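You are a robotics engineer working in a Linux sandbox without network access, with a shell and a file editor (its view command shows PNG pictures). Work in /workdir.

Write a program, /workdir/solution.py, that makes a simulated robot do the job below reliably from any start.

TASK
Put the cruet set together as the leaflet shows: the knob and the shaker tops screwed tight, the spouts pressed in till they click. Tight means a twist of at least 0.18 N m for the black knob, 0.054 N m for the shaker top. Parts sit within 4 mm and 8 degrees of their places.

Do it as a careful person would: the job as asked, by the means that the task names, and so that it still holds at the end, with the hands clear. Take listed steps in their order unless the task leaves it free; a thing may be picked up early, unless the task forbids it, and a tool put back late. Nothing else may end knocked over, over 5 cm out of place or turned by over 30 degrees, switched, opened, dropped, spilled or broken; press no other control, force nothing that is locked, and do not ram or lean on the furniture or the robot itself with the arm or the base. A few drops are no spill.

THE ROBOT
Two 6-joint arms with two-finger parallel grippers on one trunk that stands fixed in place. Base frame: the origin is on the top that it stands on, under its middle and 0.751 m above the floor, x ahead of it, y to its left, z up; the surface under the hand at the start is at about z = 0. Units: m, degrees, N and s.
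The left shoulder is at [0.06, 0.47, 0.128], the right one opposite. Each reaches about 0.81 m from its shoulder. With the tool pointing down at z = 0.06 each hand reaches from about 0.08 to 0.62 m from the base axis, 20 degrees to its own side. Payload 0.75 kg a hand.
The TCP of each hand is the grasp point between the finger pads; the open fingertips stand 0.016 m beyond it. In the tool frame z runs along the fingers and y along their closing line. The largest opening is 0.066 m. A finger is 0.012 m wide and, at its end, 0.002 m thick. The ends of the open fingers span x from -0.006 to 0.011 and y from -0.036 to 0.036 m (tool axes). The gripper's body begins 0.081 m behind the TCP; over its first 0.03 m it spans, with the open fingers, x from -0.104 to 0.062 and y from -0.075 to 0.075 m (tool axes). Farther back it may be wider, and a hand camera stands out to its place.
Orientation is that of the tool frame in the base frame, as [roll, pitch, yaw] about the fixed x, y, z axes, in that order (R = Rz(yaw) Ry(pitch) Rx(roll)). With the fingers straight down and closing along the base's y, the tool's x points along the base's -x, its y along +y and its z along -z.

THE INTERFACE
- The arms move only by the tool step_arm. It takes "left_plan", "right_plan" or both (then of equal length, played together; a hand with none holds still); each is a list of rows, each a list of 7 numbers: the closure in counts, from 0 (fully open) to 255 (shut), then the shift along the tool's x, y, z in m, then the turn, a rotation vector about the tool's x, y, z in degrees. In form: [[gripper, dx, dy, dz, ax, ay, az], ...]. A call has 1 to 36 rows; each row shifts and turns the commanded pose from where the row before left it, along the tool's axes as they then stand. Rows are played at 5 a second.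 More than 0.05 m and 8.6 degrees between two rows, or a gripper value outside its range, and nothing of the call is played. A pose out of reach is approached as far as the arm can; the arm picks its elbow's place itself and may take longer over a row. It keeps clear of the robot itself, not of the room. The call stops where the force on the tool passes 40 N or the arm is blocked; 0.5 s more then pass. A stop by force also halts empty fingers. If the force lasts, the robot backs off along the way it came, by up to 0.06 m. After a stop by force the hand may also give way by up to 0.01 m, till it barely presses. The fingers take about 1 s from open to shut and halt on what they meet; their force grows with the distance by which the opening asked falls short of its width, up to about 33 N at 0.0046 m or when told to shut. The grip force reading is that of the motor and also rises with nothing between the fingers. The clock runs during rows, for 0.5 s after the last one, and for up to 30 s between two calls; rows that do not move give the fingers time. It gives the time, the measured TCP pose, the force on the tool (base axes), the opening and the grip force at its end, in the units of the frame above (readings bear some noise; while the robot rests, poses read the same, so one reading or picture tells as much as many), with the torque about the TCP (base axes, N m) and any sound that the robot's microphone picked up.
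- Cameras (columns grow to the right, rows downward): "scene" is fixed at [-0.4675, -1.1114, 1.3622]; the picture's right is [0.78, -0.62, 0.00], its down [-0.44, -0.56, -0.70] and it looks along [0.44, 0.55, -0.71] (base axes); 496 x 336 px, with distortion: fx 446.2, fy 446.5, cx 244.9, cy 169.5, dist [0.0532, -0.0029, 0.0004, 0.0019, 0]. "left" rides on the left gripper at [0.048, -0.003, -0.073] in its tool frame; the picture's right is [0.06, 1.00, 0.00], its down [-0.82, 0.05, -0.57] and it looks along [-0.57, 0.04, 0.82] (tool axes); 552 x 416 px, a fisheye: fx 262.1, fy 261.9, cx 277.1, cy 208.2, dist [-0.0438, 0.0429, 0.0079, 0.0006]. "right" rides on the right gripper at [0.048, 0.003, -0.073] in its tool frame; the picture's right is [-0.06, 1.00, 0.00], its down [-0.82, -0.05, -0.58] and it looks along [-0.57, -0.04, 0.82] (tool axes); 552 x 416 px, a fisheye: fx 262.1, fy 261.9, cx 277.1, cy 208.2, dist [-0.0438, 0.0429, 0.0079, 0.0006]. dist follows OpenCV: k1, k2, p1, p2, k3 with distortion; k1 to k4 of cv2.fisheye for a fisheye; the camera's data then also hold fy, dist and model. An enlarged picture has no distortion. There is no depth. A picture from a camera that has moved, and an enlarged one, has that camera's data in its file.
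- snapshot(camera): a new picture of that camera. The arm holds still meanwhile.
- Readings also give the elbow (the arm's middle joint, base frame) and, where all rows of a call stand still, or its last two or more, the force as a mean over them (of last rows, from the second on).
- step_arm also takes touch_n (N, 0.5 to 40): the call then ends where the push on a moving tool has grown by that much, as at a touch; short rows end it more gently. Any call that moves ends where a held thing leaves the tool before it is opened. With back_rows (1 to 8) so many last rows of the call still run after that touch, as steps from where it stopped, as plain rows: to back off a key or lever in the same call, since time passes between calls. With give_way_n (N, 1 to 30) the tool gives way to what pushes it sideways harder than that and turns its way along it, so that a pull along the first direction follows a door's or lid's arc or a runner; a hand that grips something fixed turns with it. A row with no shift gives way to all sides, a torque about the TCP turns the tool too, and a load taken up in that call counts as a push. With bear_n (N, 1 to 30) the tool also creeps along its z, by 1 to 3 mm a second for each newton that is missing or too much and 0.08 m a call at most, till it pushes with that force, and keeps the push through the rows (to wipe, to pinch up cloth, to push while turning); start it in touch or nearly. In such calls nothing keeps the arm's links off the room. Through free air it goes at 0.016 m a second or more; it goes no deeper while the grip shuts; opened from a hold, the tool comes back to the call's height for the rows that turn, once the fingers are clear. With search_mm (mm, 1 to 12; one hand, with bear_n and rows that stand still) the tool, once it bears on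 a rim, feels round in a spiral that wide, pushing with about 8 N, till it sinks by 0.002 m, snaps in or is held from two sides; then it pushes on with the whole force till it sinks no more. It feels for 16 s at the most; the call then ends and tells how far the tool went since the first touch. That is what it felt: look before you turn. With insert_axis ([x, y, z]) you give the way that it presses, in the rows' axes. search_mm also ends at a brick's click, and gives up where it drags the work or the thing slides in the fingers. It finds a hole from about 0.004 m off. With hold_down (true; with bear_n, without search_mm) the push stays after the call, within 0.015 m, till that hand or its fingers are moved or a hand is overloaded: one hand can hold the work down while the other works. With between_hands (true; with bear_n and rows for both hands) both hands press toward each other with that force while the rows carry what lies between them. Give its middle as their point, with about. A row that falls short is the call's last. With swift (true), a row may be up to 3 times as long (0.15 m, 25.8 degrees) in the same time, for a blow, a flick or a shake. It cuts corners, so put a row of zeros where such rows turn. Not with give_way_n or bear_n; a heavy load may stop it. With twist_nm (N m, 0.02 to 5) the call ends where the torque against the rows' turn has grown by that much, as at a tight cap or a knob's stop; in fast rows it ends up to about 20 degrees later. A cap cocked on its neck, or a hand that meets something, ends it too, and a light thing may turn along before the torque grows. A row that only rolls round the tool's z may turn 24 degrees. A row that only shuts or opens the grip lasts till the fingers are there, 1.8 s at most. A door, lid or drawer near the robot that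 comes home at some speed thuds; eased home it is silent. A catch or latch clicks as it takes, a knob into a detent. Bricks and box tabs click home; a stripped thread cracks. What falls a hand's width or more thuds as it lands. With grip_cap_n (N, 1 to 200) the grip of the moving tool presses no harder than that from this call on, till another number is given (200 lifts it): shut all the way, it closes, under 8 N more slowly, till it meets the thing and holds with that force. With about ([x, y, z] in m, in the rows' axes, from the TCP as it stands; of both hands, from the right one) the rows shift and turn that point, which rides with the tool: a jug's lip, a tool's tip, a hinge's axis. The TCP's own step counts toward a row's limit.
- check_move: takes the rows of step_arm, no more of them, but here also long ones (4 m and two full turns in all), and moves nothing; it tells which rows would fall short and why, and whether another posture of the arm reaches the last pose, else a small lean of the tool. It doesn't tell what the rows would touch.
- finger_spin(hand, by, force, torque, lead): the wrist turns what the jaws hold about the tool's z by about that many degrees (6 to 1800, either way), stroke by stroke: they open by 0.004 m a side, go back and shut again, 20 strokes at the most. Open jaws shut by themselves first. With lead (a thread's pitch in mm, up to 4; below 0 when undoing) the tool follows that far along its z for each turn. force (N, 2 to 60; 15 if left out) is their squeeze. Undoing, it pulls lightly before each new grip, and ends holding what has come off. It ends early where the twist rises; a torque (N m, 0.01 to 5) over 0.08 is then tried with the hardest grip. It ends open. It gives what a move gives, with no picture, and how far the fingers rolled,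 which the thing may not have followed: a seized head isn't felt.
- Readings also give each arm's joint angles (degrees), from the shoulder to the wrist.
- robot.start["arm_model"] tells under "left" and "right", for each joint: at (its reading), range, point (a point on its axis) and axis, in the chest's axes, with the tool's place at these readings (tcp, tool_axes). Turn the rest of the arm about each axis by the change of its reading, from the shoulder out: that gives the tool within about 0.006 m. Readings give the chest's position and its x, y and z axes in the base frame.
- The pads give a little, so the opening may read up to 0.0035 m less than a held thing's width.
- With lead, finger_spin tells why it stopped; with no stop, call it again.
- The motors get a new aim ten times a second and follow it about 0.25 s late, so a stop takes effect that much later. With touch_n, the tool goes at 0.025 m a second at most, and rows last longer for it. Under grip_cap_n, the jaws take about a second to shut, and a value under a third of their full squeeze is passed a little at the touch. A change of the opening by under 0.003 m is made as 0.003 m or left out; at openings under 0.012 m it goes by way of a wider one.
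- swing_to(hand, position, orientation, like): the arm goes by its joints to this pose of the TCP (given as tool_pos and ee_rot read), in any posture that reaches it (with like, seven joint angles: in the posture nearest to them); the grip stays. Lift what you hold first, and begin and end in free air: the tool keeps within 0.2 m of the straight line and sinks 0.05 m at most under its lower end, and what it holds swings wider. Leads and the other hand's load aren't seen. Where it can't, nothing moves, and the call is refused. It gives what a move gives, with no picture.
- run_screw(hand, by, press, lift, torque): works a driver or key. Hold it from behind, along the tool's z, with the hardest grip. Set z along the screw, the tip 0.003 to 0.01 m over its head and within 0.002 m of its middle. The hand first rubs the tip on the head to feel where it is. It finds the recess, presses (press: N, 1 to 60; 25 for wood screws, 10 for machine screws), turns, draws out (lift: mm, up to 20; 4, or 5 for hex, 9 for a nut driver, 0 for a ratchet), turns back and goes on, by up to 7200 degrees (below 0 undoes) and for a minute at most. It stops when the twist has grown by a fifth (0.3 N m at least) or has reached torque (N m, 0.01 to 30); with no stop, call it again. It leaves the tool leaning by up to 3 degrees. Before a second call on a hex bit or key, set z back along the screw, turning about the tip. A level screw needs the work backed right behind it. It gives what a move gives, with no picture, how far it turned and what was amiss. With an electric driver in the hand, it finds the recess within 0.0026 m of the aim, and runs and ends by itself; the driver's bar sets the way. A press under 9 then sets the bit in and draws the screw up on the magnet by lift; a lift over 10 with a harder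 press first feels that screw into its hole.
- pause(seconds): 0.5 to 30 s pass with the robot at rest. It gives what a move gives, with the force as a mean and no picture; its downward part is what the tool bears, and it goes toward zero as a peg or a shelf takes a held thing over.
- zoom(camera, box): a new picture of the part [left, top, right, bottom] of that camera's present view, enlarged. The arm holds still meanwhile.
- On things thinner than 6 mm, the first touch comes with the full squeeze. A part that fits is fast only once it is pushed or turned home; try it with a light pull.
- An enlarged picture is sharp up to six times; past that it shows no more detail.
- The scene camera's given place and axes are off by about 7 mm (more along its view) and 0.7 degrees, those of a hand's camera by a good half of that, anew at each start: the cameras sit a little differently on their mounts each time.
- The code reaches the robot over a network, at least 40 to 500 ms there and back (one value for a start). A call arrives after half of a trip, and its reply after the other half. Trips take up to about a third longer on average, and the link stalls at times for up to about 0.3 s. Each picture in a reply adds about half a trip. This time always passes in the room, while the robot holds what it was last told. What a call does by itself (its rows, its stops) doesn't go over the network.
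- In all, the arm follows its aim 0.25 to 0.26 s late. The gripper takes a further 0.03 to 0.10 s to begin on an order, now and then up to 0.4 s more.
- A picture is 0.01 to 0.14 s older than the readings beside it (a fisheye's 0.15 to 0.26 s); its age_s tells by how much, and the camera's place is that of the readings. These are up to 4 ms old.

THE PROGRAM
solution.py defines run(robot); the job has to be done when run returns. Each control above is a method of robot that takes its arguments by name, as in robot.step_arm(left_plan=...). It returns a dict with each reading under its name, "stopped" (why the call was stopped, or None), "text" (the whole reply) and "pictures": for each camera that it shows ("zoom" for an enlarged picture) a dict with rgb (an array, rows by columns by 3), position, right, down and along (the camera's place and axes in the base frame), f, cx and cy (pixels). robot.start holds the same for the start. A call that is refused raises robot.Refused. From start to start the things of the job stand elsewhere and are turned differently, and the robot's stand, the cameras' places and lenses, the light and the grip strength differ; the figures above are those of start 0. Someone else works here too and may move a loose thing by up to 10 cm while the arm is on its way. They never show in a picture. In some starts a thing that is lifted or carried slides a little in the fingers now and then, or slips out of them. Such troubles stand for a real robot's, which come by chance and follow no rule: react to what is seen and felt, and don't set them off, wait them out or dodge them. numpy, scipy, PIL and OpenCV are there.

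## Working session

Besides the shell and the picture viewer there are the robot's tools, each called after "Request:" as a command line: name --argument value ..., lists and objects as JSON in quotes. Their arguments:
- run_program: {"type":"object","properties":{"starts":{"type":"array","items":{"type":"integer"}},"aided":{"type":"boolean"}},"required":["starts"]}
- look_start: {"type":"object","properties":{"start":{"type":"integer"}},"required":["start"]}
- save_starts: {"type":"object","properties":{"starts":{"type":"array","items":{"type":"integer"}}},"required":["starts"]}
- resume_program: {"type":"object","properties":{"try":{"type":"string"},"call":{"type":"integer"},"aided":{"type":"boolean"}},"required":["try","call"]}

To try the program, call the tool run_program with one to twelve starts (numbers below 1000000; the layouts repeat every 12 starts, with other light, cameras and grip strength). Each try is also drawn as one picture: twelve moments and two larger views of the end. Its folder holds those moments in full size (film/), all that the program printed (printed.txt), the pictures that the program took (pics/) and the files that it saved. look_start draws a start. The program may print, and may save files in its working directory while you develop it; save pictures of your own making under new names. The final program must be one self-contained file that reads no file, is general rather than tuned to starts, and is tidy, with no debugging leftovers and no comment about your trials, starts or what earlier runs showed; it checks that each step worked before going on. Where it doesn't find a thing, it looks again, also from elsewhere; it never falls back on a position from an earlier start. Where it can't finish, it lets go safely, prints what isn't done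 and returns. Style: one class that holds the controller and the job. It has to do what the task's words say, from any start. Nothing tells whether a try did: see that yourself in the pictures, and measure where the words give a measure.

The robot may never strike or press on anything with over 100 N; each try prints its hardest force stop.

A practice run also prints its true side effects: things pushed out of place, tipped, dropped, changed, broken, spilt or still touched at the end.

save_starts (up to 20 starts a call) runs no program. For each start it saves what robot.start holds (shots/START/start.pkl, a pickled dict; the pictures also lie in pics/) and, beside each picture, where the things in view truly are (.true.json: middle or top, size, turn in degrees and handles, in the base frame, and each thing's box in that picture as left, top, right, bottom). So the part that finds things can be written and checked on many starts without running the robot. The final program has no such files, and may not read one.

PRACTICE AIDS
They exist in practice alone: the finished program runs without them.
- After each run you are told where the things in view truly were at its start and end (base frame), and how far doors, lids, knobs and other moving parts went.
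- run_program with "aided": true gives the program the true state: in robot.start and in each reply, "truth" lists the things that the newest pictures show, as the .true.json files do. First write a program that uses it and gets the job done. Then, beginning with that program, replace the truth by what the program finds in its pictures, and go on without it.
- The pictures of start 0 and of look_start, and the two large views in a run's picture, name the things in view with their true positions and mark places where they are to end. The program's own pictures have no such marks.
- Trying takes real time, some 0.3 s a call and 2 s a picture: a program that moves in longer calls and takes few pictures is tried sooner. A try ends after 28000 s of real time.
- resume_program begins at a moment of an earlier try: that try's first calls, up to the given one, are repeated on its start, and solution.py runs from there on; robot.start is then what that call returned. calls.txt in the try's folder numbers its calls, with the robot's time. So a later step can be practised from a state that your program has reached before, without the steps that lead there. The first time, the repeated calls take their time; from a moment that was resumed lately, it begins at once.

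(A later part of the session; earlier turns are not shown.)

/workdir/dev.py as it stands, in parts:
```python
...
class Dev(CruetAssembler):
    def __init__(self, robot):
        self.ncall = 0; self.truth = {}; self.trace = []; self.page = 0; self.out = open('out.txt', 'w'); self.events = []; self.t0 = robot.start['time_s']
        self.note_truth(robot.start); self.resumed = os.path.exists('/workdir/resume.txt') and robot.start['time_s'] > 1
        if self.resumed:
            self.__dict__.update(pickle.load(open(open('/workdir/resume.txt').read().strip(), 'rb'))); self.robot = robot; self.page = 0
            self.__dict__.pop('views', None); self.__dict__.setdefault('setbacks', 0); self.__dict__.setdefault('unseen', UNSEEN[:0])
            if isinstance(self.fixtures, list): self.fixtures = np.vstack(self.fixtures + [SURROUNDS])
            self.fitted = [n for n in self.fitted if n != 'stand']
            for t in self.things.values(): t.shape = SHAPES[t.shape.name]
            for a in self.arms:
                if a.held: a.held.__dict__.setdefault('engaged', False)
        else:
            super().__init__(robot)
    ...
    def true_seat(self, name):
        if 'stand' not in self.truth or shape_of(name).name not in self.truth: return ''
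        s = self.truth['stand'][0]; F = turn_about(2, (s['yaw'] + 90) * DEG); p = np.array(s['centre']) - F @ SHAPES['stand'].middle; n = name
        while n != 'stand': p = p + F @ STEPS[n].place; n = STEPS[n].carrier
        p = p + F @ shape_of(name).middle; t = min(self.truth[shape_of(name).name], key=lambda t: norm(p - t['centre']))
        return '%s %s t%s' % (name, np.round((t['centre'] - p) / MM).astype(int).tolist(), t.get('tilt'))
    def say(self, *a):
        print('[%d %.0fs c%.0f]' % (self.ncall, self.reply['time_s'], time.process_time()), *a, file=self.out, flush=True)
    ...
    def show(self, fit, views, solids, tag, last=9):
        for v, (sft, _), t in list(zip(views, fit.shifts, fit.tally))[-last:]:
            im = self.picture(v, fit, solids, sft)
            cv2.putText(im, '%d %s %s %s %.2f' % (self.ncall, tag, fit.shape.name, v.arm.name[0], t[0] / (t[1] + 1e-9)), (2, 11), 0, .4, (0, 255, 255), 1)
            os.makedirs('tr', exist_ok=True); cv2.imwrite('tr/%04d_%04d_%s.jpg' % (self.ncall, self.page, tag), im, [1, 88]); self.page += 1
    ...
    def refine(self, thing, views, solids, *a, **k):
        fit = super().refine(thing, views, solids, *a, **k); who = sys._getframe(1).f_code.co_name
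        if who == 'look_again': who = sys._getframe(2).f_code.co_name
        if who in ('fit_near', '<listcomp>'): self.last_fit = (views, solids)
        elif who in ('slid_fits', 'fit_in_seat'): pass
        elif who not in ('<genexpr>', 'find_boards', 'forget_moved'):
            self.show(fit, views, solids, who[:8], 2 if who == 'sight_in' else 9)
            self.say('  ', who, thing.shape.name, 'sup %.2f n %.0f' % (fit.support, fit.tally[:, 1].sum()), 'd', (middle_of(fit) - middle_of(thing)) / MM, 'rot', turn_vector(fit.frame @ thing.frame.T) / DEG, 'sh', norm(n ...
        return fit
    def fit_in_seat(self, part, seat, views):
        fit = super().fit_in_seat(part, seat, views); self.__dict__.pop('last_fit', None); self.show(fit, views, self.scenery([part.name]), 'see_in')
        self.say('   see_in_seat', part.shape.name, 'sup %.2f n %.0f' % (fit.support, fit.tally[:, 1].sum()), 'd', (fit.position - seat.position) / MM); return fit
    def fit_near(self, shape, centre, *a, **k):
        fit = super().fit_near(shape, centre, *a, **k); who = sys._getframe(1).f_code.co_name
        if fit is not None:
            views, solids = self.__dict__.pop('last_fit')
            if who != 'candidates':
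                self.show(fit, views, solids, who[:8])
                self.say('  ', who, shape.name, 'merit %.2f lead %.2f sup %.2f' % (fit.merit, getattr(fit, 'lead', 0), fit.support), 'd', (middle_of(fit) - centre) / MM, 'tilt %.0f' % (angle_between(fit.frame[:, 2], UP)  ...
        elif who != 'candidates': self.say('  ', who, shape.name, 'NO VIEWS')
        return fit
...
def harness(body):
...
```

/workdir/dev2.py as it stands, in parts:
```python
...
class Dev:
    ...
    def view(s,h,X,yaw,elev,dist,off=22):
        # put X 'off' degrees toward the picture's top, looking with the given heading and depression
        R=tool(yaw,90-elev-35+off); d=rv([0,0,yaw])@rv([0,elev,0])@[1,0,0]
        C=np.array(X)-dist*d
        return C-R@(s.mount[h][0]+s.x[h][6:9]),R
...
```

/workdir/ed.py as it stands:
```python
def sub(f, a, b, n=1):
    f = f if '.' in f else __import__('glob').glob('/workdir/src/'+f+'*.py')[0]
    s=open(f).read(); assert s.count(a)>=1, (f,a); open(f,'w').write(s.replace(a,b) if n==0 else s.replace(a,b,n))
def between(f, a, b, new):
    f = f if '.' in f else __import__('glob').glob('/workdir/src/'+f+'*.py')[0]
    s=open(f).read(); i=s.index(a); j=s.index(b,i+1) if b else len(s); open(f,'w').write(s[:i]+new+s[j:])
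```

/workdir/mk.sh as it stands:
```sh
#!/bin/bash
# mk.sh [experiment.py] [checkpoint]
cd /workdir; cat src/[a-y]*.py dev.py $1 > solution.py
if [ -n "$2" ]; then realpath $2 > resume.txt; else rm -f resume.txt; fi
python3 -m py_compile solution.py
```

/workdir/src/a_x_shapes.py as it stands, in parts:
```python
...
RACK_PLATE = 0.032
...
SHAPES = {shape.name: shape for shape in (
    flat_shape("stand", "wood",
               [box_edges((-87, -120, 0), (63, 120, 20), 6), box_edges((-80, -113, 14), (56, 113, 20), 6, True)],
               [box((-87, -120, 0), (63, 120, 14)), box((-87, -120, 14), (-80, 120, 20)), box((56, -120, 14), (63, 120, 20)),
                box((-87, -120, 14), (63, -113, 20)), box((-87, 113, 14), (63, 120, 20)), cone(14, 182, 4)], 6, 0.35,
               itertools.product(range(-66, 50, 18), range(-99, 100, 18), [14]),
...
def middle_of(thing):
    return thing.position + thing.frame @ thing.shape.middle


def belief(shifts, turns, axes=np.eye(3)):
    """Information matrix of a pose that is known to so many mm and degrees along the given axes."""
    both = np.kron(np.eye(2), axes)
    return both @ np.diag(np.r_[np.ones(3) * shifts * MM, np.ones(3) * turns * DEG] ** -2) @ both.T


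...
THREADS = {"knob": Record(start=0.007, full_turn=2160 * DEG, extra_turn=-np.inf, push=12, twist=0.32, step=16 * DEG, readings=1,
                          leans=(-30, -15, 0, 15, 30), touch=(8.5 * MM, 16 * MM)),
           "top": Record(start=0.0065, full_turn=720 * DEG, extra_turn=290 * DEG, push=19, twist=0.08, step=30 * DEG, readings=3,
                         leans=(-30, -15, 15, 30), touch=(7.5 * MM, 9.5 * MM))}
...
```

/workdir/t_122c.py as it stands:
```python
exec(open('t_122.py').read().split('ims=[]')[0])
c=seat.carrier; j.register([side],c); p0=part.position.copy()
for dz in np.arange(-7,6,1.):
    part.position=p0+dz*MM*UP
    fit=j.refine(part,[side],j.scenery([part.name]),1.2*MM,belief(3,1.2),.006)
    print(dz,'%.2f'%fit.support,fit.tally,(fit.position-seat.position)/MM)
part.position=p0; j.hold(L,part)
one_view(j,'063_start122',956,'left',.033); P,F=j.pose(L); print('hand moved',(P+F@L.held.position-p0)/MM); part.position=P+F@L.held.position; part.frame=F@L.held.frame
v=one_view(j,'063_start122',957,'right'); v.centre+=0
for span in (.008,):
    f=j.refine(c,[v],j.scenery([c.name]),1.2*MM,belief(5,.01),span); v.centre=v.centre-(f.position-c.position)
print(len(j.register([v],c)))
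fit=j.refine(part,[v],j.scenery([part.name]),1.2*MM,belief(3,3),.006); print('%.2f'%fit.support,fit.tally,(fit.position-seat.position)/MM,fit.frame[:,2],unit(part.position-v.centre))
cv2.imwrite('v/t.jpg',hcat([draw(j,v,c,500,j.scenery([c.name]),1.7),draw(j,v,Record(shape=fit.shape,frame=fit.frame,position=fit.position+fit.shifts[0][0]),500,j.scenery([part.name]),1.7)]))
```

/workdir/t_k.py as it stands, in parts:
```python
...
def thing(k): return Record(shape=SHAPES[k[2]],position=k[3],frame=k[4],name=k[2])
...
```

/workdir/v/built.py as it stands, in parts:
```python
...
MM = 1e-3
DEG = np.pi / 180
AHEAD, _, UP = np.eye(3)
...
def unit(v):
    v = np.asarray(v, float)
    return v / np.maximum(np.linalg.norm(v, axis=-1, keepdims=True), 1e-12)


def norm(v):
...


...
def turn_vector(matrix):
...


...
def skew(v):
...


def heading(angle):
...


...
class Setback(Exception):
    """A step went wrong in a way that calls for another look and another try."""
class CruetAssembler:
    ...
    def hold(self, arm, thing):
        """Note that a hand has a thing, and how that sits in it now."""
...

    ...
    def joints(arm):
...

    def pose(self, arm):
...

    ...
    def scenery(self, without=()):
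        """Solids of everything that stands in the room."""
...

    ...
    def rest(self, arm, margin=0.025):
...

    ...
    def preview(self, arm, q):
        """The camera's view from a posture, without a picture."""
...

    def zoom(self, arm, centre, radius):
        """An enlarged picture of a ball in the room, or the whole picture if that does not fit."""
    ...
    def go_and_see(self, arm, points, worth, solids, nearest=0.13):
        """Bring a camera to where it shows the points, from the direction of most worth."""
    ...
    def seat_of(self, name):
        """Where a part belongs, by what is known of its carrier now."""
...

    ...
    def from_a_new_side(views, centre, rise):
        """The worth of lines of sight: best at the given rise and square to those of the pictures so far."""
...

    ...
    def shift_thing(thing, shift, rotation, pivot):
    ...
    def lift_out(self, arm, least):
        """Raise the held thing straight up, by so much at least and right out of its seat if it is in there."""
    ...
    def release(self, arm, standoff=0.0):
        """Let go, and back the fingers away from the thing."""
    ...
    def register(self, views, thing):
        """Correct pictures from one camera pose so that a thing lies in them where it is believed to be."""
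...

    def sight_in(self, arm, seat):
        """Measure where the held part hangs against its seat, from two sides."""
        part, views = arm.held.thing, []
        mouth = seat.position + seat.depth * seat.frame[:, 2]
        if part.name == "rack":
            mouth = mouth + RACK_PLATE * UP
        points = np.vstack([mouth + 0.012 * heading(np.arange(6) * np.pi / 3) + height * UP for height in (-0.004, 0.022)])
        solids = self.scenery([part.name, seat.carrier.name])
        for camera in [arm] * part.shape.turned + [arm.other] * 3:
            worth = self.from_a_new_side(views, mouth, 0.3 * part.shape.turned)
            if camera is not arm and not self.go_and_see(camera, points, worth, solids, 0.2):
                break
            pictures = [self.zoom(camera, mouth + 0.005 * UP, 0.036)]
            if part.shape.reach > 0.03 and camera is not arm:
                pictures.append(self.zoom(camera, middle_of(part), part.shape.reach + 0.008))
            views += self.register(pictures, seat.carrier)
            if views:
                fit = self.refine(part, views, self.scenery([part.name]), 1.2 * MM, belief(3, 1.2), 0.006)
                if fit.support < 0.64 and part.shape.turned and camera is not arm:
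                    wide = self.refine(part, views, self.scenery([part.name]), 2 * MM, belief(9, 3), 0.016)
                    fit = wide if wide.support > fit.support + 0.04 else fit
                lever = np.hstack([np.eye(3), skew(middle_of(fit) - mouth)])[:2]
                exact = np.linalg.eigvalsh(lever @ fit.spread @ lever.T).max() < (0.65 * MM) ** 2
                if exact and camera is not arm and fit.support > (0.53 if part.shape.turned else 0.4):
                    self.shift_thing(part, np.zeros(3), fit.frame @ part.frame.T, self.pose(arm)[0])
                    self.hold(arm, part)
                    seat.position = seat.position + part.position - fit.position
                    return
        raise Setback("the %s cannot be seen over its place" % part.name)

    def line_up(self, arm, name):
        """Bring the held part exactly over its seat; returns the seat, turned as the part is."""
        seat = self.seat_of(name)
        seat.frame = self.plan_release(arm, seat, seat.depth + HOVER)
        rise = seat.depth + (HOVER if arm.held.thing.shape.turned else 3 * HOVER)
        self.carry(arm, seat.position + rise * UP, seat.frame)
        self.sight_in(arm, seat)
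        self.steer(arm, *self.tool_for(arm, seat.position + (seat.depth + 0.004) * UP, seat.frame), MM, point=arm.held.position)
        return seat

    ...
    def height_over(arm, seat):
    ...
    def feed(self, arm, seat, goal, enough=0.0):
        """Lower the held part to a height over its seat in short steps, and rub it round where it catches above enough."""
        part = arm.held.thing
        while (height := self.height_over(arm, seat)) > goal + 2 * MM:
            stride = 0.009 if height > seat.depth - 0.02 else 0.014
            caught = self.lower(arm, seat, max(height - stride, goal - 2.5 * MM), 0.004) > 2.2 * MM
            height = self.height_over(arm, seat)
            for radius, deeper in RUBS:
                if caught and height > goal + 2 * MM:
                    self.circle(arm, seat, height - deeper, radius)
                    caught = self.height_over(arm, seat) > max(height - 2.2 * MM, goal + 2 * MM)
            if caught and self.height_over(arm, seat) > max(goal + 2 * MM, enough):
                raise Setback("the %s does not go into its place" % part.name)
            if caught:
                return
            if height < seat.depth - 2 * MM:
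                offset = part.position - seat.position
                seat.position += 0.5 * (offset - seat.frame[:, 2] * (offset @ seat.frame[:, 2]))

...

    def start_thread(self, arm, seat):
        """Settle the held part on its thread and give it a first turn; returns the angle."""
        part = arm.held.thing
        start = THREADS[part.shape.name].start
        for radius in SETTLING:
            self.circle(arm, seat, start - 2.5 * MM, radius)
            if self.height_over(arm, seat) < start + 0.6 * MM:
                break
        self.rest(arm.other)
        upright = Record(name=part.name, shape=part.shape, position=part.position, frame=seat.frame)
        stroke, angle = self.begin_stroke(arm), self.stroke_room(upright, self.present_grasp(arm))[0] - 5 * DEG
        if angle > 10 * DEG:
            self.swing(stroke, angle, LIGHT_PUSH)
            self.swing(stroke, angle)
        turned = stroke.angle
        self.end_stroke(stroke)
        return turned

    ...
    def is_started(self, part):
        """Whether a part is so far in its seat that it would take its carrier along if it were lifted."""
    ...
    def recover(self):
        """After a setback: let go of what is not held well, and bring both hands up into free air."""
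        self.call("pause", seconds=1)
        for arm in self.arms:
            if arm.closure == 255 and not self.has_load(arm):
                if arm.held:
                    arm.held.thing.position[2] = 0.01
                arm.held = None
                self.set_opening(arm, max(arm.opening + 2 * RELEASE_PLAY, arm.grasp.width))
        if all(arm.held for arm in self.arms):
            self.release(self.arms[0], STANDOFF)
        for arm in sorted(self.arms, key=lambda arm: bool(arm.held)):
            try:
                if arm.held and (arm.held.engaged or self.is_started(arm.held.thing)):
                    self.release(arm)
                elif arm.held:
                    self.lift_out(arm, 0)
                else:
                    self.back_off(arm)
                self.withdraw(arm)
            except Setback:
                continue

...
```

```bash
cd /workdir && cp -r src src_bak11 && cat > /tmp/e.py <<'EOF'
import sys; sys.path.insert(0,'/workdir')
from ed import *
between('f_handle','    def sight_in(self, arm, seat):','    def line_up(self, arm, name):','''    def fit_over_seat(self, part, views):
        """The best fit of a held part, which may hang higher than it is believed to."""
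        solids = self.scenery([part.name])
        fits = [self.refine(Record(shape=part.shape, position=part.position + rise * MM * UP, frame=part.frame),
                            views, solids, 1.2 * MM, belief(3, 1.2), span * MM) for rise, span in ((0, 6), (3, 3), (7, 3))]
        fit = max(fits, key=lambda fit: fit.tally.sum(0) @ [1, -0.55, 0] + 1.5 * (fit is fits[0]))
        if fit.support < 0.64 and part.shape.turned:
            wide = self.refine(part, views, solids, 2 * MM, belief(9, 3), 0.016)
            fit = wide if wide.support > fit.support + 0.04 else fit
        return fit

    def sight_in(self, arm, seat):
        """Measure where the held part hangs against its seat, from two sides, or from three if it has to meet a thread."""
        part, views, found = arm.held.thing, [], None
        mouth = seat.position + seat.depth * seat.frame[:, 2]
        if part.name == "rack":
            mouth = mouth + RACK_PLATE * UP
        points = np.vstack([mouth + 0.012 * heading(np.arange(6) * np.pi / 3) + height * UP for height in (-0.004, 0.022)])
        solids = self.scenery([part.name, seat.carrier.name])
        for camera in [arm] * part.shape.turned + [arm.other] * 3:
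            worth = self.from_a_new_side(views, mouth, 0.3 * part.shape.turned)
            if camera is not arm and not self.go_and_see(camera, points, worth, solids, 0.2):
                break
            pictures = [self.zoom(camera, mouth + 0.005 * UP, 0.036)]
            if part.shape.reach > 0.03 and camera is not arm:
                pictures.append(self.zoom(camera, middle_of(part), part.shape.reach + 0.008))
            views += self.register(pictures, seat.carrier)
            if views and camera is not arm:
                fit = self.fit_over_seat(part, views)
                lever = np.hstack([np.eye(3), skew(middle_of(fit) - mouth)])[:2]
                exact = np.linalg.eigvalsh(lever @ fit.spread @ lever.T).max() < (0.65 * MM) ** 2
                if exact and fit.support > (0.53 if part.shape.turned else 0.4):
                    found = fit
                    if part.shape.name not in THREADS or sum(view.arm is camera for view in views) > 1:
                        break
        if not found:
            raise Setback("the %s cannot be seen over its place" % part.name)
        self.shift_thing(part, np.zeros(3), found.frame @ part.frame.T, self.pose(arm)[0])
        self.hold(arm, part)
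        seat.position = seat.position + part.position - found.position

''')
sub('f_handle','''            if caught and self.height_over(arm, seat) > max(goal + 2 * MM, enough):
                raise''','''            if caught and self.height_over(arm, seat) > max(goal + 2 * MM, enough):
                self.lift_out(arm, 0)
                raise''')
sub('g_screw','''    def start_thread(self, arm, seat):''','''    def rests_on_rim(self, arm):
        """Whether the other hand's camera shows the held part lying on the end of its thread instead of down on it."""
        part, seat, views = arm.held.thing, self.seat_of(arm.held.thing.name), []
        mark = self.things["collar"] if part.name == "knob" else seat.carrier
        mouth, solids = seat.position + seat.depth * UP, self.scenery([part.name, mark.name, "stand"])
        points = np.linspace(seat.position - 0.004 * UP, mouth + part.shape.height * UP, 8)
        for _ in range(2):
            if self.go_and_see(arm.other, points, self.from_a_new_side(views, mouth, 0.15), solids, 0.2):
                views += self.register([self.zoom(arm.other, mouth + 0.003 * UP, 0.036)], mark)
            if views:
                fit = self.fit_in_seat(part, seat, views)
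                if fit.support < 0.53 or (fit.position - seat.position)[2] < (THREADS[part.shape.name].start + seat.depth) / 2:
                    return False
        return bool(views)

    def start_thread(self, arm, seat):''')
sub('g_screw','''                break
        self.rest(arm.other)
        upright''','''                break
        if self.rests_on_rim(arm):
            raise Setback("the %s does not drop onto its thread" % part.name)
        self.rest(arm.other)
        upright''')
sub('h_job','''                if arm.held and (arm.held.engaged or self.is_started(arm.held.thing)):
                    self.release(arm)
                elif arm.held:''','''                part = arm.held and arm.held.thing
                if part and (arm.held.engaged or self.is_started(part) and part.shape.name not in THREADS):
                    self.release(arm)
                elif part:''')
sub('dev.py',"elif who in ('slid_fits', 'fit_in_seat'): pass","elif who in ('slid_fits', 'fit_in_seat', 'fit_over_seat'): pass")
sub('dev.py',"    def fit_near(self, shape, centre, *a, **k):",'''    def fit_over_seat(self, thing, views):
        fit = super().fit_over_seat(thing, views); self.__dict__.pop('last_fit', None); self.show(fit, views, self.scenery([thing.name]), 'sight_in', 2)
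        self.say('  ', 'sight_in', thing.shape.name, 'sup %.2f n %.0f' % (fit.support, fit.tally[:, 1].sum()), 'd', (middle_of(fit) - middle_of(thing)) / MM, 'rot', turn_vector(fit.frame @ thing.frame.T) / DEG, 'sh', norm(np.array([u[0] for u in fit.shifts])) / MM, 'sd', np.sqrt(np.diag(fit.spread))[:3] / MM)
        return fit
    def rests_on_rim(self, arm):
        self.say('  rim check'); r = super().rests_on_rim(arm); self.say('  RIM', r, self.true_seat(arm.held.thing.name))
        return r or (arm.held.thing.name in globals().get('FORCE_RIM', ()) and not self.setbacks)
    def fit_near(self, shape, centre, *a, **k):''')
EOF
python3 /tmp/e.py && cat > t_122d.py <<'EOF'
exec(open('t_122c.py').read().split("fit=j.refine(part,[v]")[0].replace("np.arange(-7,6,1.)","[]"))
fit=j.fit_in_seat(part,j.seat_of('top 3'),[v]); print('%.2f'%fit.support,fit.tally,(fit.position-seat.position)/MM)
print({k:(s.reach,s.height) for k,s in SHAPES.items() if k in THREADS})
EOF
python3 t_122d.py | tail -3; sed -n '/"top"/,+3p;/"knob"/,+2p' src/a_x_shapes.py | head -30
```

```text
1
0.72 [[35.77 46.71 60.94]] [ 2.68  1.43 11.8 ]
{'knob': (np.float64(0.021920310216782975), np.float64(0.034)), 'top': (np.float64(0.019235384061671346), np.float64(0.018000000000000002))}
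    turned_shape("knob", "black", [(4, 4), (4, 0), (12, 0), (12, 10.3), (17, 14.3), (17, 29), (15.5, 32.5), (12, 34), (0, 34)],
                 [(0, 12, 12), (12, 30, 17), (30, 34, 17, 13)], 2.5, 0.03),
    bottle_shape("oil", "green"),
    turned_shape("top", [("metal", 12, 19)],
                 [(0, 12), (14, 12), (14, 0), (17, 0), (17, 12.6), (15.9, 14.8), (13.9, 15.7), (8.5, 17.8), (0, 18.4)],
                 [(0, 14, 17), (14, 18, 16, 8)], 2.2, 0.015),
    turned_shape("pot", "yellow", [(0, 0), (17, 0), (18, 1), (18, 46), (15, 46), (15, 36)], [(0, 46, 18)], 2.8, 0.04),
SMALL_THINGS = ("stem", "collar", "knob", "oil", "vinegar", "spout 1", "spout 2", "salt", "pepper", "sugar",
                "top 1", "top 2", "top 3", "pot", "liner", "lid", "dipper")
LEAFLET_LEAN, LEAFLET_WIDTH = 30 * DEG, 420
              "knob": [(14, 29, 17)], "oil": BOTTLE_BANDS, "vinegar": BOTTLE_BANDS,
              "spout": [(25, 44, 3.9), (12, 23, 12.5), (2, 12, 8.1)],
              "salt": CASTER_BANDS, "pepper": CASTER_BANDS, "sugar": CASTER_BANDS, "top": [(0, 13, 17)],
              "salt": CASTER_BANDS, "pepper": CASTER_BANDS, "sugar": CASTER_BANDS, "top": [(0, 13, 17)],
              "pot": [(15, 46, 18)], "liner": [(20, 54, 14)], "lid": [(7, 15, 16)], "dipper": [(26, 42, 7.5)]}

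# The leaflet's steps: the part, what carries it, its place on that and how deep it goes in (mm).
    ("knob", "stand", (0, 0, 171), 11), ("oil", "rack", (22, 70, 0), 32), ("vinegar", "rack", (22, -70, 0), 32),
    ("spout 1", "oil", (0, 0, 96), 12), ("spout 2", "vinegar", (0, 0, 96), 12), ("salt", "rack", (-50, 78, 0), 32),
    ("pepper", "rack", (-50, 26, 0), 32), ("sugar", "rack", (-50, -26, 0), 32), ("top 1", "salt", (0, 0, 58), 10),
THREADS = {"knob": Record(start=0.007, full_turn=2160 * DEG, extra_turn=-np.inf, push=12, twist=0.32, step=16 * DEG, readings=1,
                          leans=(-30, -15, 0, 15, 30), touch=(8.5 * MM, 16 * MM)),
           "top": Record(start=0.0065, full_turn=720 * DEG, extra_turn=290 * DEG, push=19, twist=0.08, step=30 * DEG, readings=3,
           "top": Record(start=0.0065, full_turn=720 * DEG, extra_turn=290 * DEG, push=19, twist=0.08, step=30 * DEG, readings=3,
                         leans=(-30, -15, 15, 30), touch=(7.5 * MM, 9.5 * MM))}
CLOCKWISE = -np.arange(72) * 5 * DEG
# Radius of each circle with which a caught part is rubbed in, and how much deeper the hand aims meanwhile.
STARTED = {"knob": 0.0095, "top": 0.0095, "spout": 0.0095, "liner": 0.039, "lid": 0.0045, "dipper": 0.02}
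STARTED = {"knob": 0.0095, "top": 0.0095, "spout": 0.0095, "liner": 0.039, "lid": 0.0045, "dipper": 0.02}
```

```bash
cd /workdir && nproc; for d in runs/061_* runs/063_*; do echo $d $(ls -lt --time-style=+%H:%M $d/pics | awk 'NR==2{print $6}') $(ls -ltr --time-style=+%H:%M $d/pics | awk 'NR==2{print $6}'); done; cat > xg.py <<'EOF'
FORCE_RIM = ('knob', 'top 1')
run = harness(Dev.assemble)
EOF
./mk.sh xg.py; cat t_dry.py | head -40
```

```text
2
runs/061_start112 00:00 00:00
runs/061_start113 00:00 00:00
runs/061_start114 00:00 00:00
runs/061_start115 00:00 00:00
runs/061_start116 00:00 00:00
runs/061_start117 00:00 00:00
runs/061_start118 00:00 00:00
runs/061_start119 00:00 00:00
runs/061_start120 00:00 00:00
runs/061_start121 00:00 00:00
runs/061_start122 00:00 00:00
runs/061_start123 00:00 00:00
runs/063_start122 00:00 00:00
from dry2 import *
cks=sorted(glob.glob('runs/05[357]_start*/ck_*_knob.pkl')); wide=float(os.environ.get('W',10)); only=os.environ.get('P')
for seed in map(int,sys.argv[1:]):
    r=np.random.default_rng(seed); c=cks[seed%len(cks)]; xy=WORK_PLACE[:2]+r.uniform((-.017,-.04),(.017,.035)); yaw=r.uniform(-wide,3)
    j=dry2(c,xy,yaw); j.random=r; t=time.time(); res='ok'
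    s=j.things['stand']
    if j.overlap(s,j.scenery(['stand']+j.fitted)[1:])>0.004: print(seed,'skip',flush=True); continue
    try:
        for n in j.to_do():
            j.persist(j.fit_part,n)
            if n==only: break
    except Setback as e: res='FAIL'
    print(seed,c[5:16],(xy/MM).round(),round(yaw),res,'%.0fs'%(time.time()-t),*['\n    '+s for s in j.sets],flush=True)
```

```bash
cd /workdir && cat dry2.py; sed -n 1,60p dry.py
```

```text
from dry import *
import traceback
class Dry2(Dry):
    def locate_set(self): pass
    def sight_in(self, arm, seat):
        part=arm.held.thing; mouth = seat.position + seat.depth * seat.frame[:, 2]
        points = np.vstack([mouth + 0.012 * heading(np.arange(6) * np.pi / 3) + height * UP for height in (-0.004, 0.022)])
        v=[self.preview(arm,self.joints(arm))]
        if not self.go_and_see(arm.other, points, self.from_a_new_side(v, mouth, 0.3), self.scenery([part.name, seat.carrier.name]), 0.2): raise Setback('no view')
    def see_in_seat(self, part): return self.misfit(part.name, part) if part.shape.name not in THREADS or self.misfit(part.name, part)>.0095 else 0.0
    def press_in(self, part, seat): self.lower(self.holder_of(part), seat, 0, .01); return True
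    def screw_tight(self, part, *a):
        part.frame=np.eye(3); grasp=self.plan_strokes(part); arm=grasp.arm; self.rest(arm.other); self.reach_for(part,grasp,grasp.retreat,None)
        self.grip(part,grasp,1); s=self.begin_stroke(arm); self.swing(s,grasp.stroke*self.random.uniform(.2,1)); self.end_stroke(s)
    def swing(self, stroke, angle, push=0., wobble=0.): super().swing(stroke, angle); return 0
    def report(self,s): self.sets.append('%s: %s @%s'%(self.to_do()[:1],s,'>'.join(f.name for f in traceback.extract_tb(s.__traceback__)[-3:]))); self.on_report(s)
    def on_report(self,s): pass
def dry2(path,xy=None,yaw=0):
    j=dry(path); j.__class__=Dry2
    if xy is not None:
        s=j.things['stand']; o=s.position.copy(); R=turn_about(2,yaw*DEG)@s.frame.T
        for n in ['stand']+j.fitted: j.shift_thing(j.things[n],np.r_[xy,o[2]]-o,R,o)
        for a in j.arms: a.reading=j.rest_posture(a)-a.errors[:6]
    return j
from lib import *
class Dry(CruetAssembler):
    """kinematic stand-in: no robot, no pictures"""
    def sync(self, arm):
        if arm.held:
            p,f=self.pose(arm); arm.held.thing.position, arm.held.thing.frame = p+f@arm.held.position, f@arm.held.frame
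    def follow(self, arm, path, free=True, push=0.0):
        for q in path:
            arm.reading=q-arm.errors[:6]; self.sync(arm)
            if arm.held: self.log.append((arm.held.thing.name, arm.held.thing.position.copy(), angle_between(arm.held.thing.frame[:,2],UP)/DEG))
    def anchor(self, arm): pass
    def call(self,*a,**k): return self.reply
    def set_opening(self, arm, width, **o):
        arm.closure=255 if width==0 else 10; arm.opening=arm.grasp.width-MM if width==0 else min(width,FULL_OPENING); return True
    def look_again(self,*a): pass
    def check_grip(self,*a): pass
    def locate(self,name): return self.things[name]
    def report(self,s): self.sets.append(str(s))
    def pick(self,t,g): self.picks.append('%s %s l%d h%.0f'%(t.name,g.arm.name,g.lean,g.height/MM)); super().pick(t,g)
def dry(path):
    j=ck(path); j.__class__=Dry; j.log=[]; j.sets=[]; j.picks=[]; j.reply['stopped']=None; return j
```

```bash
cd /workdir && python3 - <<'EOF'
from ed import *
sub('dry2.py',"    def see_in_seat(self, part):",'''    def zoom(self, arm, c, r): v=self.preview(arm,self.joints(arm)); v.d=v.centre-c; return v
    def register(self, views, t): self.sets.append('  view %s rise %.2f d %.0f'%(t.name,unit(views[0].d)[2],norm(views[0].d)/MM)); return views
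    def fit_in_seat(self, part, seat, views): return Record(support=1,position=seat.position+(.02 if len(views)<2 else 0)*UP)
    def rests_on_rim(self, arm):
        n=len(self.sets); super().rests_on_rim(arm); self.sets[n:]=[arm.held.thing.name+''.join(self.sets[n:])]; return False
    def see_in_seat(self, part):''')
EOF
(P='top 3' timeout 500 python3 t_dry.py 0 1 2 > /tmp/a.txt 2>&1 &  P='top 3' timeout 500 python3 t_dry.py 3 4 5 > /tmp/b.txt 2>&1; wait); cat /tmp/a.txt /tmp/b.txt
```

```text
0 053_start46 [270. -15.] -9 ok 32s 
    top 1  view salt rise 0.21 d 212  view salt rise 0.18 d 210 
    top 2  view pepper rise 0.19 d 212  view pepper rise 0.17 d 312 
    top 3  view sugar rise 0.18 d 242  view sugar rise 0.18 d 252
1 skip
2 053_start48 [257. -13.] 1 ok 34s 
    top 1  view salt rise 0.22 d 214  view salt rise 0.28 d 201 
    top 2  view pepper rise 0.20 d 209  view pepper rise 0.16 d 223 
    top 3  view sugar rise 0.16 d 207  view sugar rise 0.11 d 204
3 053_start49 [251. -17.] 0 ok 28s 
    top 1  view salt rise 0.16 d 204  view salt rise 0.26 d 219 
    top 2  view pepper rise 0.19 d 210  view pepper rise 0.19 d 208 
    top 3  view sugar rise 0.21 d 209  view sugar rise 0.29 d 234
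4 053_start50 [280.   3.] 3 ok 29s 
    top 1  view salt rise 0.28 d 216  view salt rise 0.32 d 214 
    top 2  view pepper rise 0.11 d 221  view pepper rise 0.24 d 319 
    top 3  view sugar rise 0.10 d 207  view sugar rise 0.17 d 206
5 053_start51 [275.  26.] -3 ok 31s 
    top 1  view salt rise 0.11 d 214  view salt rise 0.17 d 211 
    top 2  view pepper rise 0.26 d 211  view pepper rise 0.23 d 219 
    top 3  view sugar rise 0.15 d 220  view sugar rise 0.23 d 286
```

Request:
run_program --starts '[116,122,27,28,29,30]' --aided true

```text
start 116: the program ran to its end; ended at 2733 s after 1326 calls; force stops 0; side effects: none; picture: runs/064_start116/film.png
truly, at the start (base frame, m): cruet stand middle [0.325, -0.028, 0.091], turned 3.0 degrees; holed rack middle [0.376, 0.29, 0.036], turned -90.0 degrees; wooden stem middle [0.274, 0.39, 0.058], turned -90.0 degrees; white collar middle [0.269, 0.325, 0.015], turned -90.0 degrees; oil bottle middle [0.437, -0.18, 0.064], turned -179.0 degrees; vinegar bottle middle [0.427, -0.347, 0.064], turned 121.0 degrees; salt caster middle [0.336, -0.126, 0.03], turned 169.0 degrees; pepper caster middle [0.323, -0.259, 0.044], turned -37.0 degrees; sugar caster middle [0.315, -0.316, 0.044], turned -92.0 degrees; mustard pot middle [0.399, -0.27, 0.033], turned -90.0 degrees; blue liner middle [0.234, 0.169, 0.037], turned 18.0 degrees; mustard lid middle [0.187, 0.157, 0.018], turned 178.0 degrees; mustard dipper middle [0.219, -0.34, 0.05], turned -90.0 degrees; black knob middle [0.269, 0.26, 0.027], turned -90.0 degrees; pouring spout middle [0.257, -0.267, 0.022], turned 108.0 degrees; pouring spout middle [0.182, -0.286, 0.022], turned -110.0 degrees
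truly, at the end (base frame, m): cruet stand middle [0.242, 0.024, 0.091], turned -107.0 degrees; holed rack middle [0.242, 0.025, 0.04], turned -107.0 degrees; wooden stem middle [0.254, 0.02, 0.113], turned 144.0 degrees; white collar middle [0.254, 0.021, 0.166], turned -86.0 degrees; oil bottle middle [0.294, 0.082, 0.068], turned -152.0 degrees; vinegar bottle middle [0.255, -0.051, 0.068], turned 160.0 degrees; salt caster middle [0.228, 0.112, 0.048], turned -17.0 degrees; pepper caster middle [0.213, 0.062, 0.048], turned 122.0 degrees; sugar caster middle [0.198, 0.012, 0.048], turned 62.0 degrees; mustard pot middle [0.184, -0.04, 0.037], turned -163.0 degrees; blue liner middle [0.184, -0.04, 0.046], turned -19.0 degrees; mustard lid middle [0.186, -0.04, 0.074], turned 143.0 degrees; mustard dipper middle [0.187, -0.039, 0.078], turned -29.0 degrees; black knob middle [0.254, 0.021, 0.188], turned 175.0 degrees; pouring spout middle [0.294, 0.082, 0.134], turned -71.0 degrees; pouring spout middle [0.255, -0.051, 0.134], turned -18.0 degrees
Setback: the knob does not drop onto its thread
The knob is tight at 0.35 N m.
Setback: the spout 1 was not gripped properly
Setback: the top 1 does not drop onto its thread
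The top 1 is tight at 0.16 N m.
The top 2 is tight at 0.16 N m.
The top 3 is tight at 0.17 N m.

start 122: the program ran to its end; ended at 2560 s after 1195 calls; force stops 0; side effects: none; picture: runs/064_start122/film.png
truly, at the start (base frame, m): cruet stand middle [0.31, -0.005, 0.091], turned -91.0 degrees; holed rack middle [0.376, 0.29, 0.036], turned -90.0 degrees; wooden stem middle [0.274, 0.39, 0.058], turned -90.0 degrees; white collar middle [0.269, 0.325, 0.015], turned -90.0 degrees; oil bottle middle [0.429, -0.174, 0.064], turned -40.0 degrees; vinegar bottle middle [0.374, -0.46, 0.022], turned 4.0 degrees; salt caster middle [0.442, -0.348, 0.044], turned 52.0 degrees; pepper caster middle [0.309, -0.27, 0.044], turned -90.0 degrees; sugar caster middle [0.309, -0.345, 0.044], turned -90.0 degrees; mustard pot middle [0.343, -0.174, 0.033], turned 115.0 degrees; blue liner middle [0.245, 0.178, 0.037], turned 74.0 degrees; mustard lid middle [0.169, 0.148, 0.009], turned 55.0 degrees; mustard dipper middle [0.219, -0.34, 0.05], turned -90.0 degrees; black knob middle [0.269, 0.26, 0.027], turned -90.0 degrees; pouring spout middle [0.257, -0.276, 0.022], turned 69.0 degrees; pouring spout middle [0.146, -0.35, 0.012], turned 167.0 degrees
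truly, at the end (base frame, m): cruet stand middle [0.26, 0.021, 0.091], turned -99.0 degrees; holed rack middle [0.26, 0.021, 0.04], turned -99.0 degrees; wooden stem middle [0.272, 0.019, 0.113], turned 100.0 degrees; white collar middle [0.272, 0.02, 0.166], turned -71.0 degrees; oil bottle middle [0.305, 0.085, 0.068], turned -89.0 degrees; vinegar bottle middle [0.282, -0.054, 0.068], turned 59.0 degrees; salt caster middle [0.234, 0.105, 0.048], turned -139.0 degrees; pepper caster middle [0.226, 0.053, 0.048], turned -142.0 degrees; sugar caster middle [0.218, 0.002, 0.048], turned 48.0 degrees; mustard pot middle [0.211, -0.051, 0.037], turned -160.0 degrees; blue liner middle [0.211, -0.051, 0.046], turned 37.0 degrees; mustard lid middle [0.212, -0.051, 0.074], turned -99.0 degrees; mustard dipper middle [0.212, -0.05, 0.078], turned -31.0 degrees; black knob middle [0.272, 0.02, 0.188], turned -92.0 degrees; pouring spout middle [0.282, -0.054, 0.134], turned -131.0 degrees; pouring spout middle [0.305, 0.085, 0.134], turned 98.0 degrees
Setback: the knob does not drop onto its thread
The knob is tight at 0.39 N m.
Setback: the top 1 does not drop onto its thread
The top 1 is tight at 0.17 N m.
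The top 2 is tight at 0.10 N m.
The top 3 is tight at 0.09 N m.

start 27: the program ran to its end; ended at 2702 s after 1230 calls; force stops 0; side effects: none; picture: runs/064_start27/film.png
truly, at the start (base frame, m): cruet stand middle [0.277, -0.002, 0.091], turned -177.0 degrees; holed rack middle [0.376, 0.29, 0.036], turned -90.0 degrees; wooden stem middle [0.274, 0.39, 0.058], turned -90.0 degrees; white collar middle [0.261, 0.338, 0.015], turned 42.0 degrees; oil bottle middle [0.344, -0.281, 0.064], turned -106.0 degrees; vinegar bottle middle [0.399, -0.345, 0.064], turned -90.0 degrees; salt caster middle [0.33, -0.18, 0.044], turned -137.0 degrees; pepper caster middle [0.432, -0.258, 0.044], turned 62.0 degrees; sugar caster middle [0.131, -0.326, 0.018], turned -92.0 degrees; mustard pot middle [0.337, -0.36, 0.033], turned -9.0 degrees; blue liner middle [0.272, 0.204, 0.037], turned -39.0 degrees; mustard lid middle [0.21, 0.163, 0.018], turned 120.0 degrees; mustard dipper middle [0.219, -0.34, 0.05], turned -90.0 degrees; black knob middle [0.269, 0.26, 0.027], turned -90.0 degrees; pouring spout middle [0.169, -0.245, 0.013], turned -130.0 degrees; pouring spout middle [0.252, -0.21, 0.022], turned 87.0 degrees
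truly, at the end (base frame, m): cruet stand middle [0.255, 0.018, 0.091], turned -94.0 degrees; holed rack middle [0.256, 0.018, 0.04], turned -93.0 degrees; wooden stem middle [0.267, 0.017, 0.113], turned -74.0 degrees; white collar middle [0.267, 0.017, 0.166], turned 65.0 degrees; oil bottle middle [0.295, 0.087, 0.068], turned -86.0 degrees; vinegar bottle middle [0.286, -0.053, 0.068], turned 14.0 degrees; salt caster middle [0.221, 0.098, 0.048], turned -154.0 degrees; pepper caster middle [0.219, 0.046, 0.048], turned 67.0 degrees; sugar caster middle [0.217, -0.005, 0.048], turned 125.0 degrees; mustard pot middle [0.215, -0.058, 0.037], turned -50.0 degrees; blue liner middle [0.215, -0.058, 0.046], turned -166.0 degrees; mustard lid middle [0.215, -0.058, 0.074], turned 105.0 degrees; mustard dipper middle [0.215, -0.057, 0.078], turned -26.0 degrees; black knob middle [0.267, 0.017, 0.188], turned -67.0 degrees; pouring spout middle [0.286, -0.053, 0.134], turned -170.0 degrees; pouring spout middle [0.295, 0.087, 0.134], turned -81.0 degrees
Setback: the knob does not drop onto its thread
The knob is tight at 0.36 N m.
Setback: the top 1 does not drop onto its thread
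The top 1 is tight at 0.16 N m.
The top 2 is tight at 0.13 N m.
The top 3 is tight at 0.13 N m.
Setback: the lid does not go into its place

start 28: the program ran to its end; ended at 2518 s after 1164 calls; force stops 0; side effects: none; picture: runs/064_start28/film.png
truly, at the start (base frame, m): cruet stand middle [0.286, 0.013, 0.091], turned 90.0 degrees; holed rack middle [0.376, 0.29, 0.036], turned -90.0 degrees; wooden stem middle [0.274, 0.39, 0.058], turned -90.0 degrees; white collar middle [0.269, 0.325, 0.015], turned -90.0 degrees; oil bottle middle [0.416, -0.091, 0.022], turned -179.0 degrees; vinegar bottle middle [0.39, -0.459, 0.022], turned -2.0 degrees; salt caster middle [0.315, -0.171, 0.044], turned -46.0 degrees; pepper caster middle [0.309, -0.27, 0.044], turned -90.0 degrees; sugar caster middle [0.278, -0.352, 0.044], turned 51.0 degrees; mustard pot middle [0.337, -0.325, 0.033], turned -178.0 degrees; blue liner middle [0.25, 0.207, 0.037], turned 76.0 degrees; mustard lid middle [0.171, 0.145, 0.009], turned 139.0 degrees; mustard dipper middle [0.219, -0.34, 0.05], turned -90.0 degrees; black knob middle [0.269, 0.26, 0.027], turned -90.0 degrees; pouring spout middle [0.181, -0.246, 0.022], turned 82.0 degrees; pouring spout middle [0.116, -0.288, 0.012], turned -179.0 degrees
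truly, at the end (base frame, m): cruet stand middle [0.255, -0.012, 0.091], turned -98.0 degrees; holed rack middle [0.255, -0.013, 0.04], turned -98.0 degrees; wooden stem middle [0.267, -0.014, 0.113], turned -79.0 degrees; white collar middle [0.266, -0.014, 0.166], turned 162.0 degrees; oil bottle middle [0.299, 0.053, 0.068], turned -17.0 degrees; vinegar bottle middle [0.279, -0.087, 0.068], turned 75.0 degrees; salt caster middle [0.229, 0.069, 0.048], turned 70.0 degrees; pepper caster middle [0.219, 0.019, 0.048], turned 62.0 degrees; sugar caster middle [0.212, -0.033, 0.048], turned -21.0 degrees; mustard pot middle [0.206, -0.084, 0.037], turned -22.0 degrees; blue liner middle [0.206, -0.084, 0.046], turned 9.0 degrees; mustard lid middle [0.206, -0.083, 0.074], turned 133.0 degrees; mustard dipper middle [0.206, -0.085, 0.078], turned -38.0 degrees; black knob middle [0.267, -0.014, 0.188], turned -70.0 degrees; pouring spout middle [0.299, 0.053, 0.134], turned -176.0 degrees; pouring spout middle [0.279, -0.087, 0.134], turned 3.0 degrees
Setback: the knob does not drop onto its thread
The knob is tight at 0.34 N m.
Setback: the top 1 does not drop onto its thread
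The top 1 is tight at 0.18 N m.
The top 2 is tight at 0.13 N m.
The top 3 is tight at 0.13 N m.

start 29: the program ran to its end; ended at 3063 s after 1212 calls; force stops 0; side effects: none; picture: runs/064_start29/film.png
truly, at the start (base frame, m): cruet stand middle [0.227, -0.022, 0.091], turned -169.0 degrees; holed rack middle [0.376, 0.29, 0.036], turned -90.0 degrees; wooden stem middle [0.274, 0.39, 0.058], turned -90.0 degrees; white collar middle [0.237, 0.431, 0.012], turned 90.0 degrees; oil bottle middle [0.445, -0.17, 0.064], turned 165.0 degrees; vinegar bottle middle [0.536, -0.397, 0.022], turned -117.0 degrees; salt caster middle [0.292, -0.195, 0.044], turned -110.0 degrees; pepper caster middle [0.309, -0.27, 0.044], turned -90.0 degrees; sugar caster middle [0.141, -0.275, 0.034], turned -10.0 degrees; mustard pot middle [0.369, -0.335, 0.033], turned -15.0 degrees; blue liner middle [0.211, 0.112, 0.014], turned 0.0 degrees; mustard lid middle [0.192, 0.199, 0.018], turned 73.0 degrees; mustard dipper middle [0.219, -0.34, 0.05], turned -90.0 degrees; black knob middle [0.269, 0.26, 0.027], turned -90.0 degrees; pouring spout middle [0.26, -0.358, 0.022], turned -10.0 degrees; pouring spout middle [0.16, -0.344, 0.011], turned 143.0 degrees
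truly, at the end (base frame, m): cruet stand middle [0.244, 0.025, 0.091], turned -90.0 degrees; holed rack middle [0.243, 0.025, 0.04], turned -90.0 degrees; wooden stem middle [0.256, 0.025, 0.113], turned 161.0 degrees; white collar middle [0.256, 0.025, 0.166], turned -28.0 degrees; oil bottle middle [0.278, 0.097, 0.068], turned -135.0 degrees; vinegar bottle middle [0.277, -0.045, 0.068], turned 17.0 degrees; salt caster middle [0.204, 0.104, 0.048], turned -157.0 degrees; pepper caster middle [0.204, 0.052, 0.048], turned 57.0 degrees; sugar caster middle [0.205, 0.0, 0.048], turned -128.0 degrees; mustard pot middle [0.206, -0.052, 0.037], turned 14.0 degrees; blue liner middle [0.206, -0.052, 0.046], turned 128.0 degrees; mustard lid middle [0.206, -0.053, 0.074], turned -28.0 degrees; mustard dipper middle [0.206, -0.052, 0.078], turned -28.0 degrees; black knob middle [0.256, 0.025, 0.188], turned -172.0 degrees; pouring spout middle [0.277, -0.045, 0.134], turned -52.0 degrees; pouring spout middle [0.278, 0.097, 0.134], turned -41.0 degrees
Setback: the knob does not drop onto its thread
The knob is tight at 0.49 N m.
Setback: the top 1 does not drop onto its thread
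The top 1 is tight at 0.15 N m.
The top 2 is tight at 0.10 N m.
The top 3 is tight at 0.15 N m.

start 30: the program ran to its end; ended at 2618 s after 1210 calls; force stops 0; side effects: none; picture: runs/064_start30/film.png
truly, at the start (base frame, m): cruet stand middle [0.309, 0.0, 0.091], turned -90.0 degrees; holed rack middle [0.376, 0.29, 0.036], turned -90.0 degrees; wooden stem middle [0.274, 0.39, 0.058], turned -90.0 degrees; white collar middle [0.258, 0.282, 0.015], turned -91.0 degrees; oil bottle middle [0.434, -0.207, 0.064], turned 3.0 degrees; vinegar bottle middle [0.437, -0.372, 0.064], turned -140.0 degrees; salt caster middle [0.287, -0.2, 0.044], turned -105.0 degrees; pepper caster middle [0.345, -0.254, 0.044], turned 169.0 degrees; sugar caster middle [0.303, -0.339, 0.044], turned -94.0 degrees; mustard pot middle [0.399, -0.271, 0.033], turned -94.0 degrees; blue liner middle [0.274, 0.19, 0.037], turned -90.0 degrees; mustard lid middle [0.185, 0.204, 0.018], turned -39.0 degrees; mustard dipper middle [0.214, -0.327, 0.05], turned -94.0 degrees; black knob middle [0.173, 0.121, 0.017], turned -8.0 degrees; pouring spout middle [0.136, -0.262, 0.012], turned 11.0 degrees; pouring spout middle [0.249, -0.324, 0.022], turned 76.0 degrees
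truly, at the end (base frame, m): cruet stand middle [0.238, -0.012, 0.091], turned -95.0 degrees; holed rack middle [0.239, -0.013, 0.04], turned -94.0 degrees; wooden stem middle [0.251, -0.014, 0.113], turned 136.0 degrees; white collar middle [0.25, -0.013, 0.166], turned -176.0 degrees; oil bottle middle [0.279, 0.054, 0.068], turned 49.0 degrees; vinegar bottle middle [0.268, -0.086, 0.068], turned -97.0 degrees; salt caster middle [0.206, 0.069, 0.048], turned -178.0 degrees; pepper caster middle [0.202, 0.017, 0.048], turned 137.0 degrees; sugar caster middle [0.198, -0.036, 0.048], turned -145.0 degrees; mustard pot middle [0.195, -0.088, 0.037], turned -127.0 degrees; blue liner middle [0.196, -0.088, 0.046], turned -129.0 degrees; mustard lid middle [0.195, -0.087, 0.074], turned -80.0 degrees; mustard dipper middle [0.195, -0.087, 0.078], turned -34.0 degrees; black knob middle [0.25, -0.013, 0.188], turned -62.0 degrees; pouring spout middle [0.279, 0.054, 0.134], turned 52.0 degrees; pouring spout middle [0.268, -0.086, 0.134], turned -28.0 degrees
Setback: the knob does not drop onto its thread
The knob is tight at 0.47 N m.
Setback: the top 1 does not drop onto its thread
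The top 1 is tight at 0.18 N m.
Setback: the left arm was stopped: stopped in row 5 (left hand): the held thing left the tool; the commanded pose is now the measured one
The top 2 is tight at 0.14 N m.
The top 3 is tight at 0.15 N m.
```

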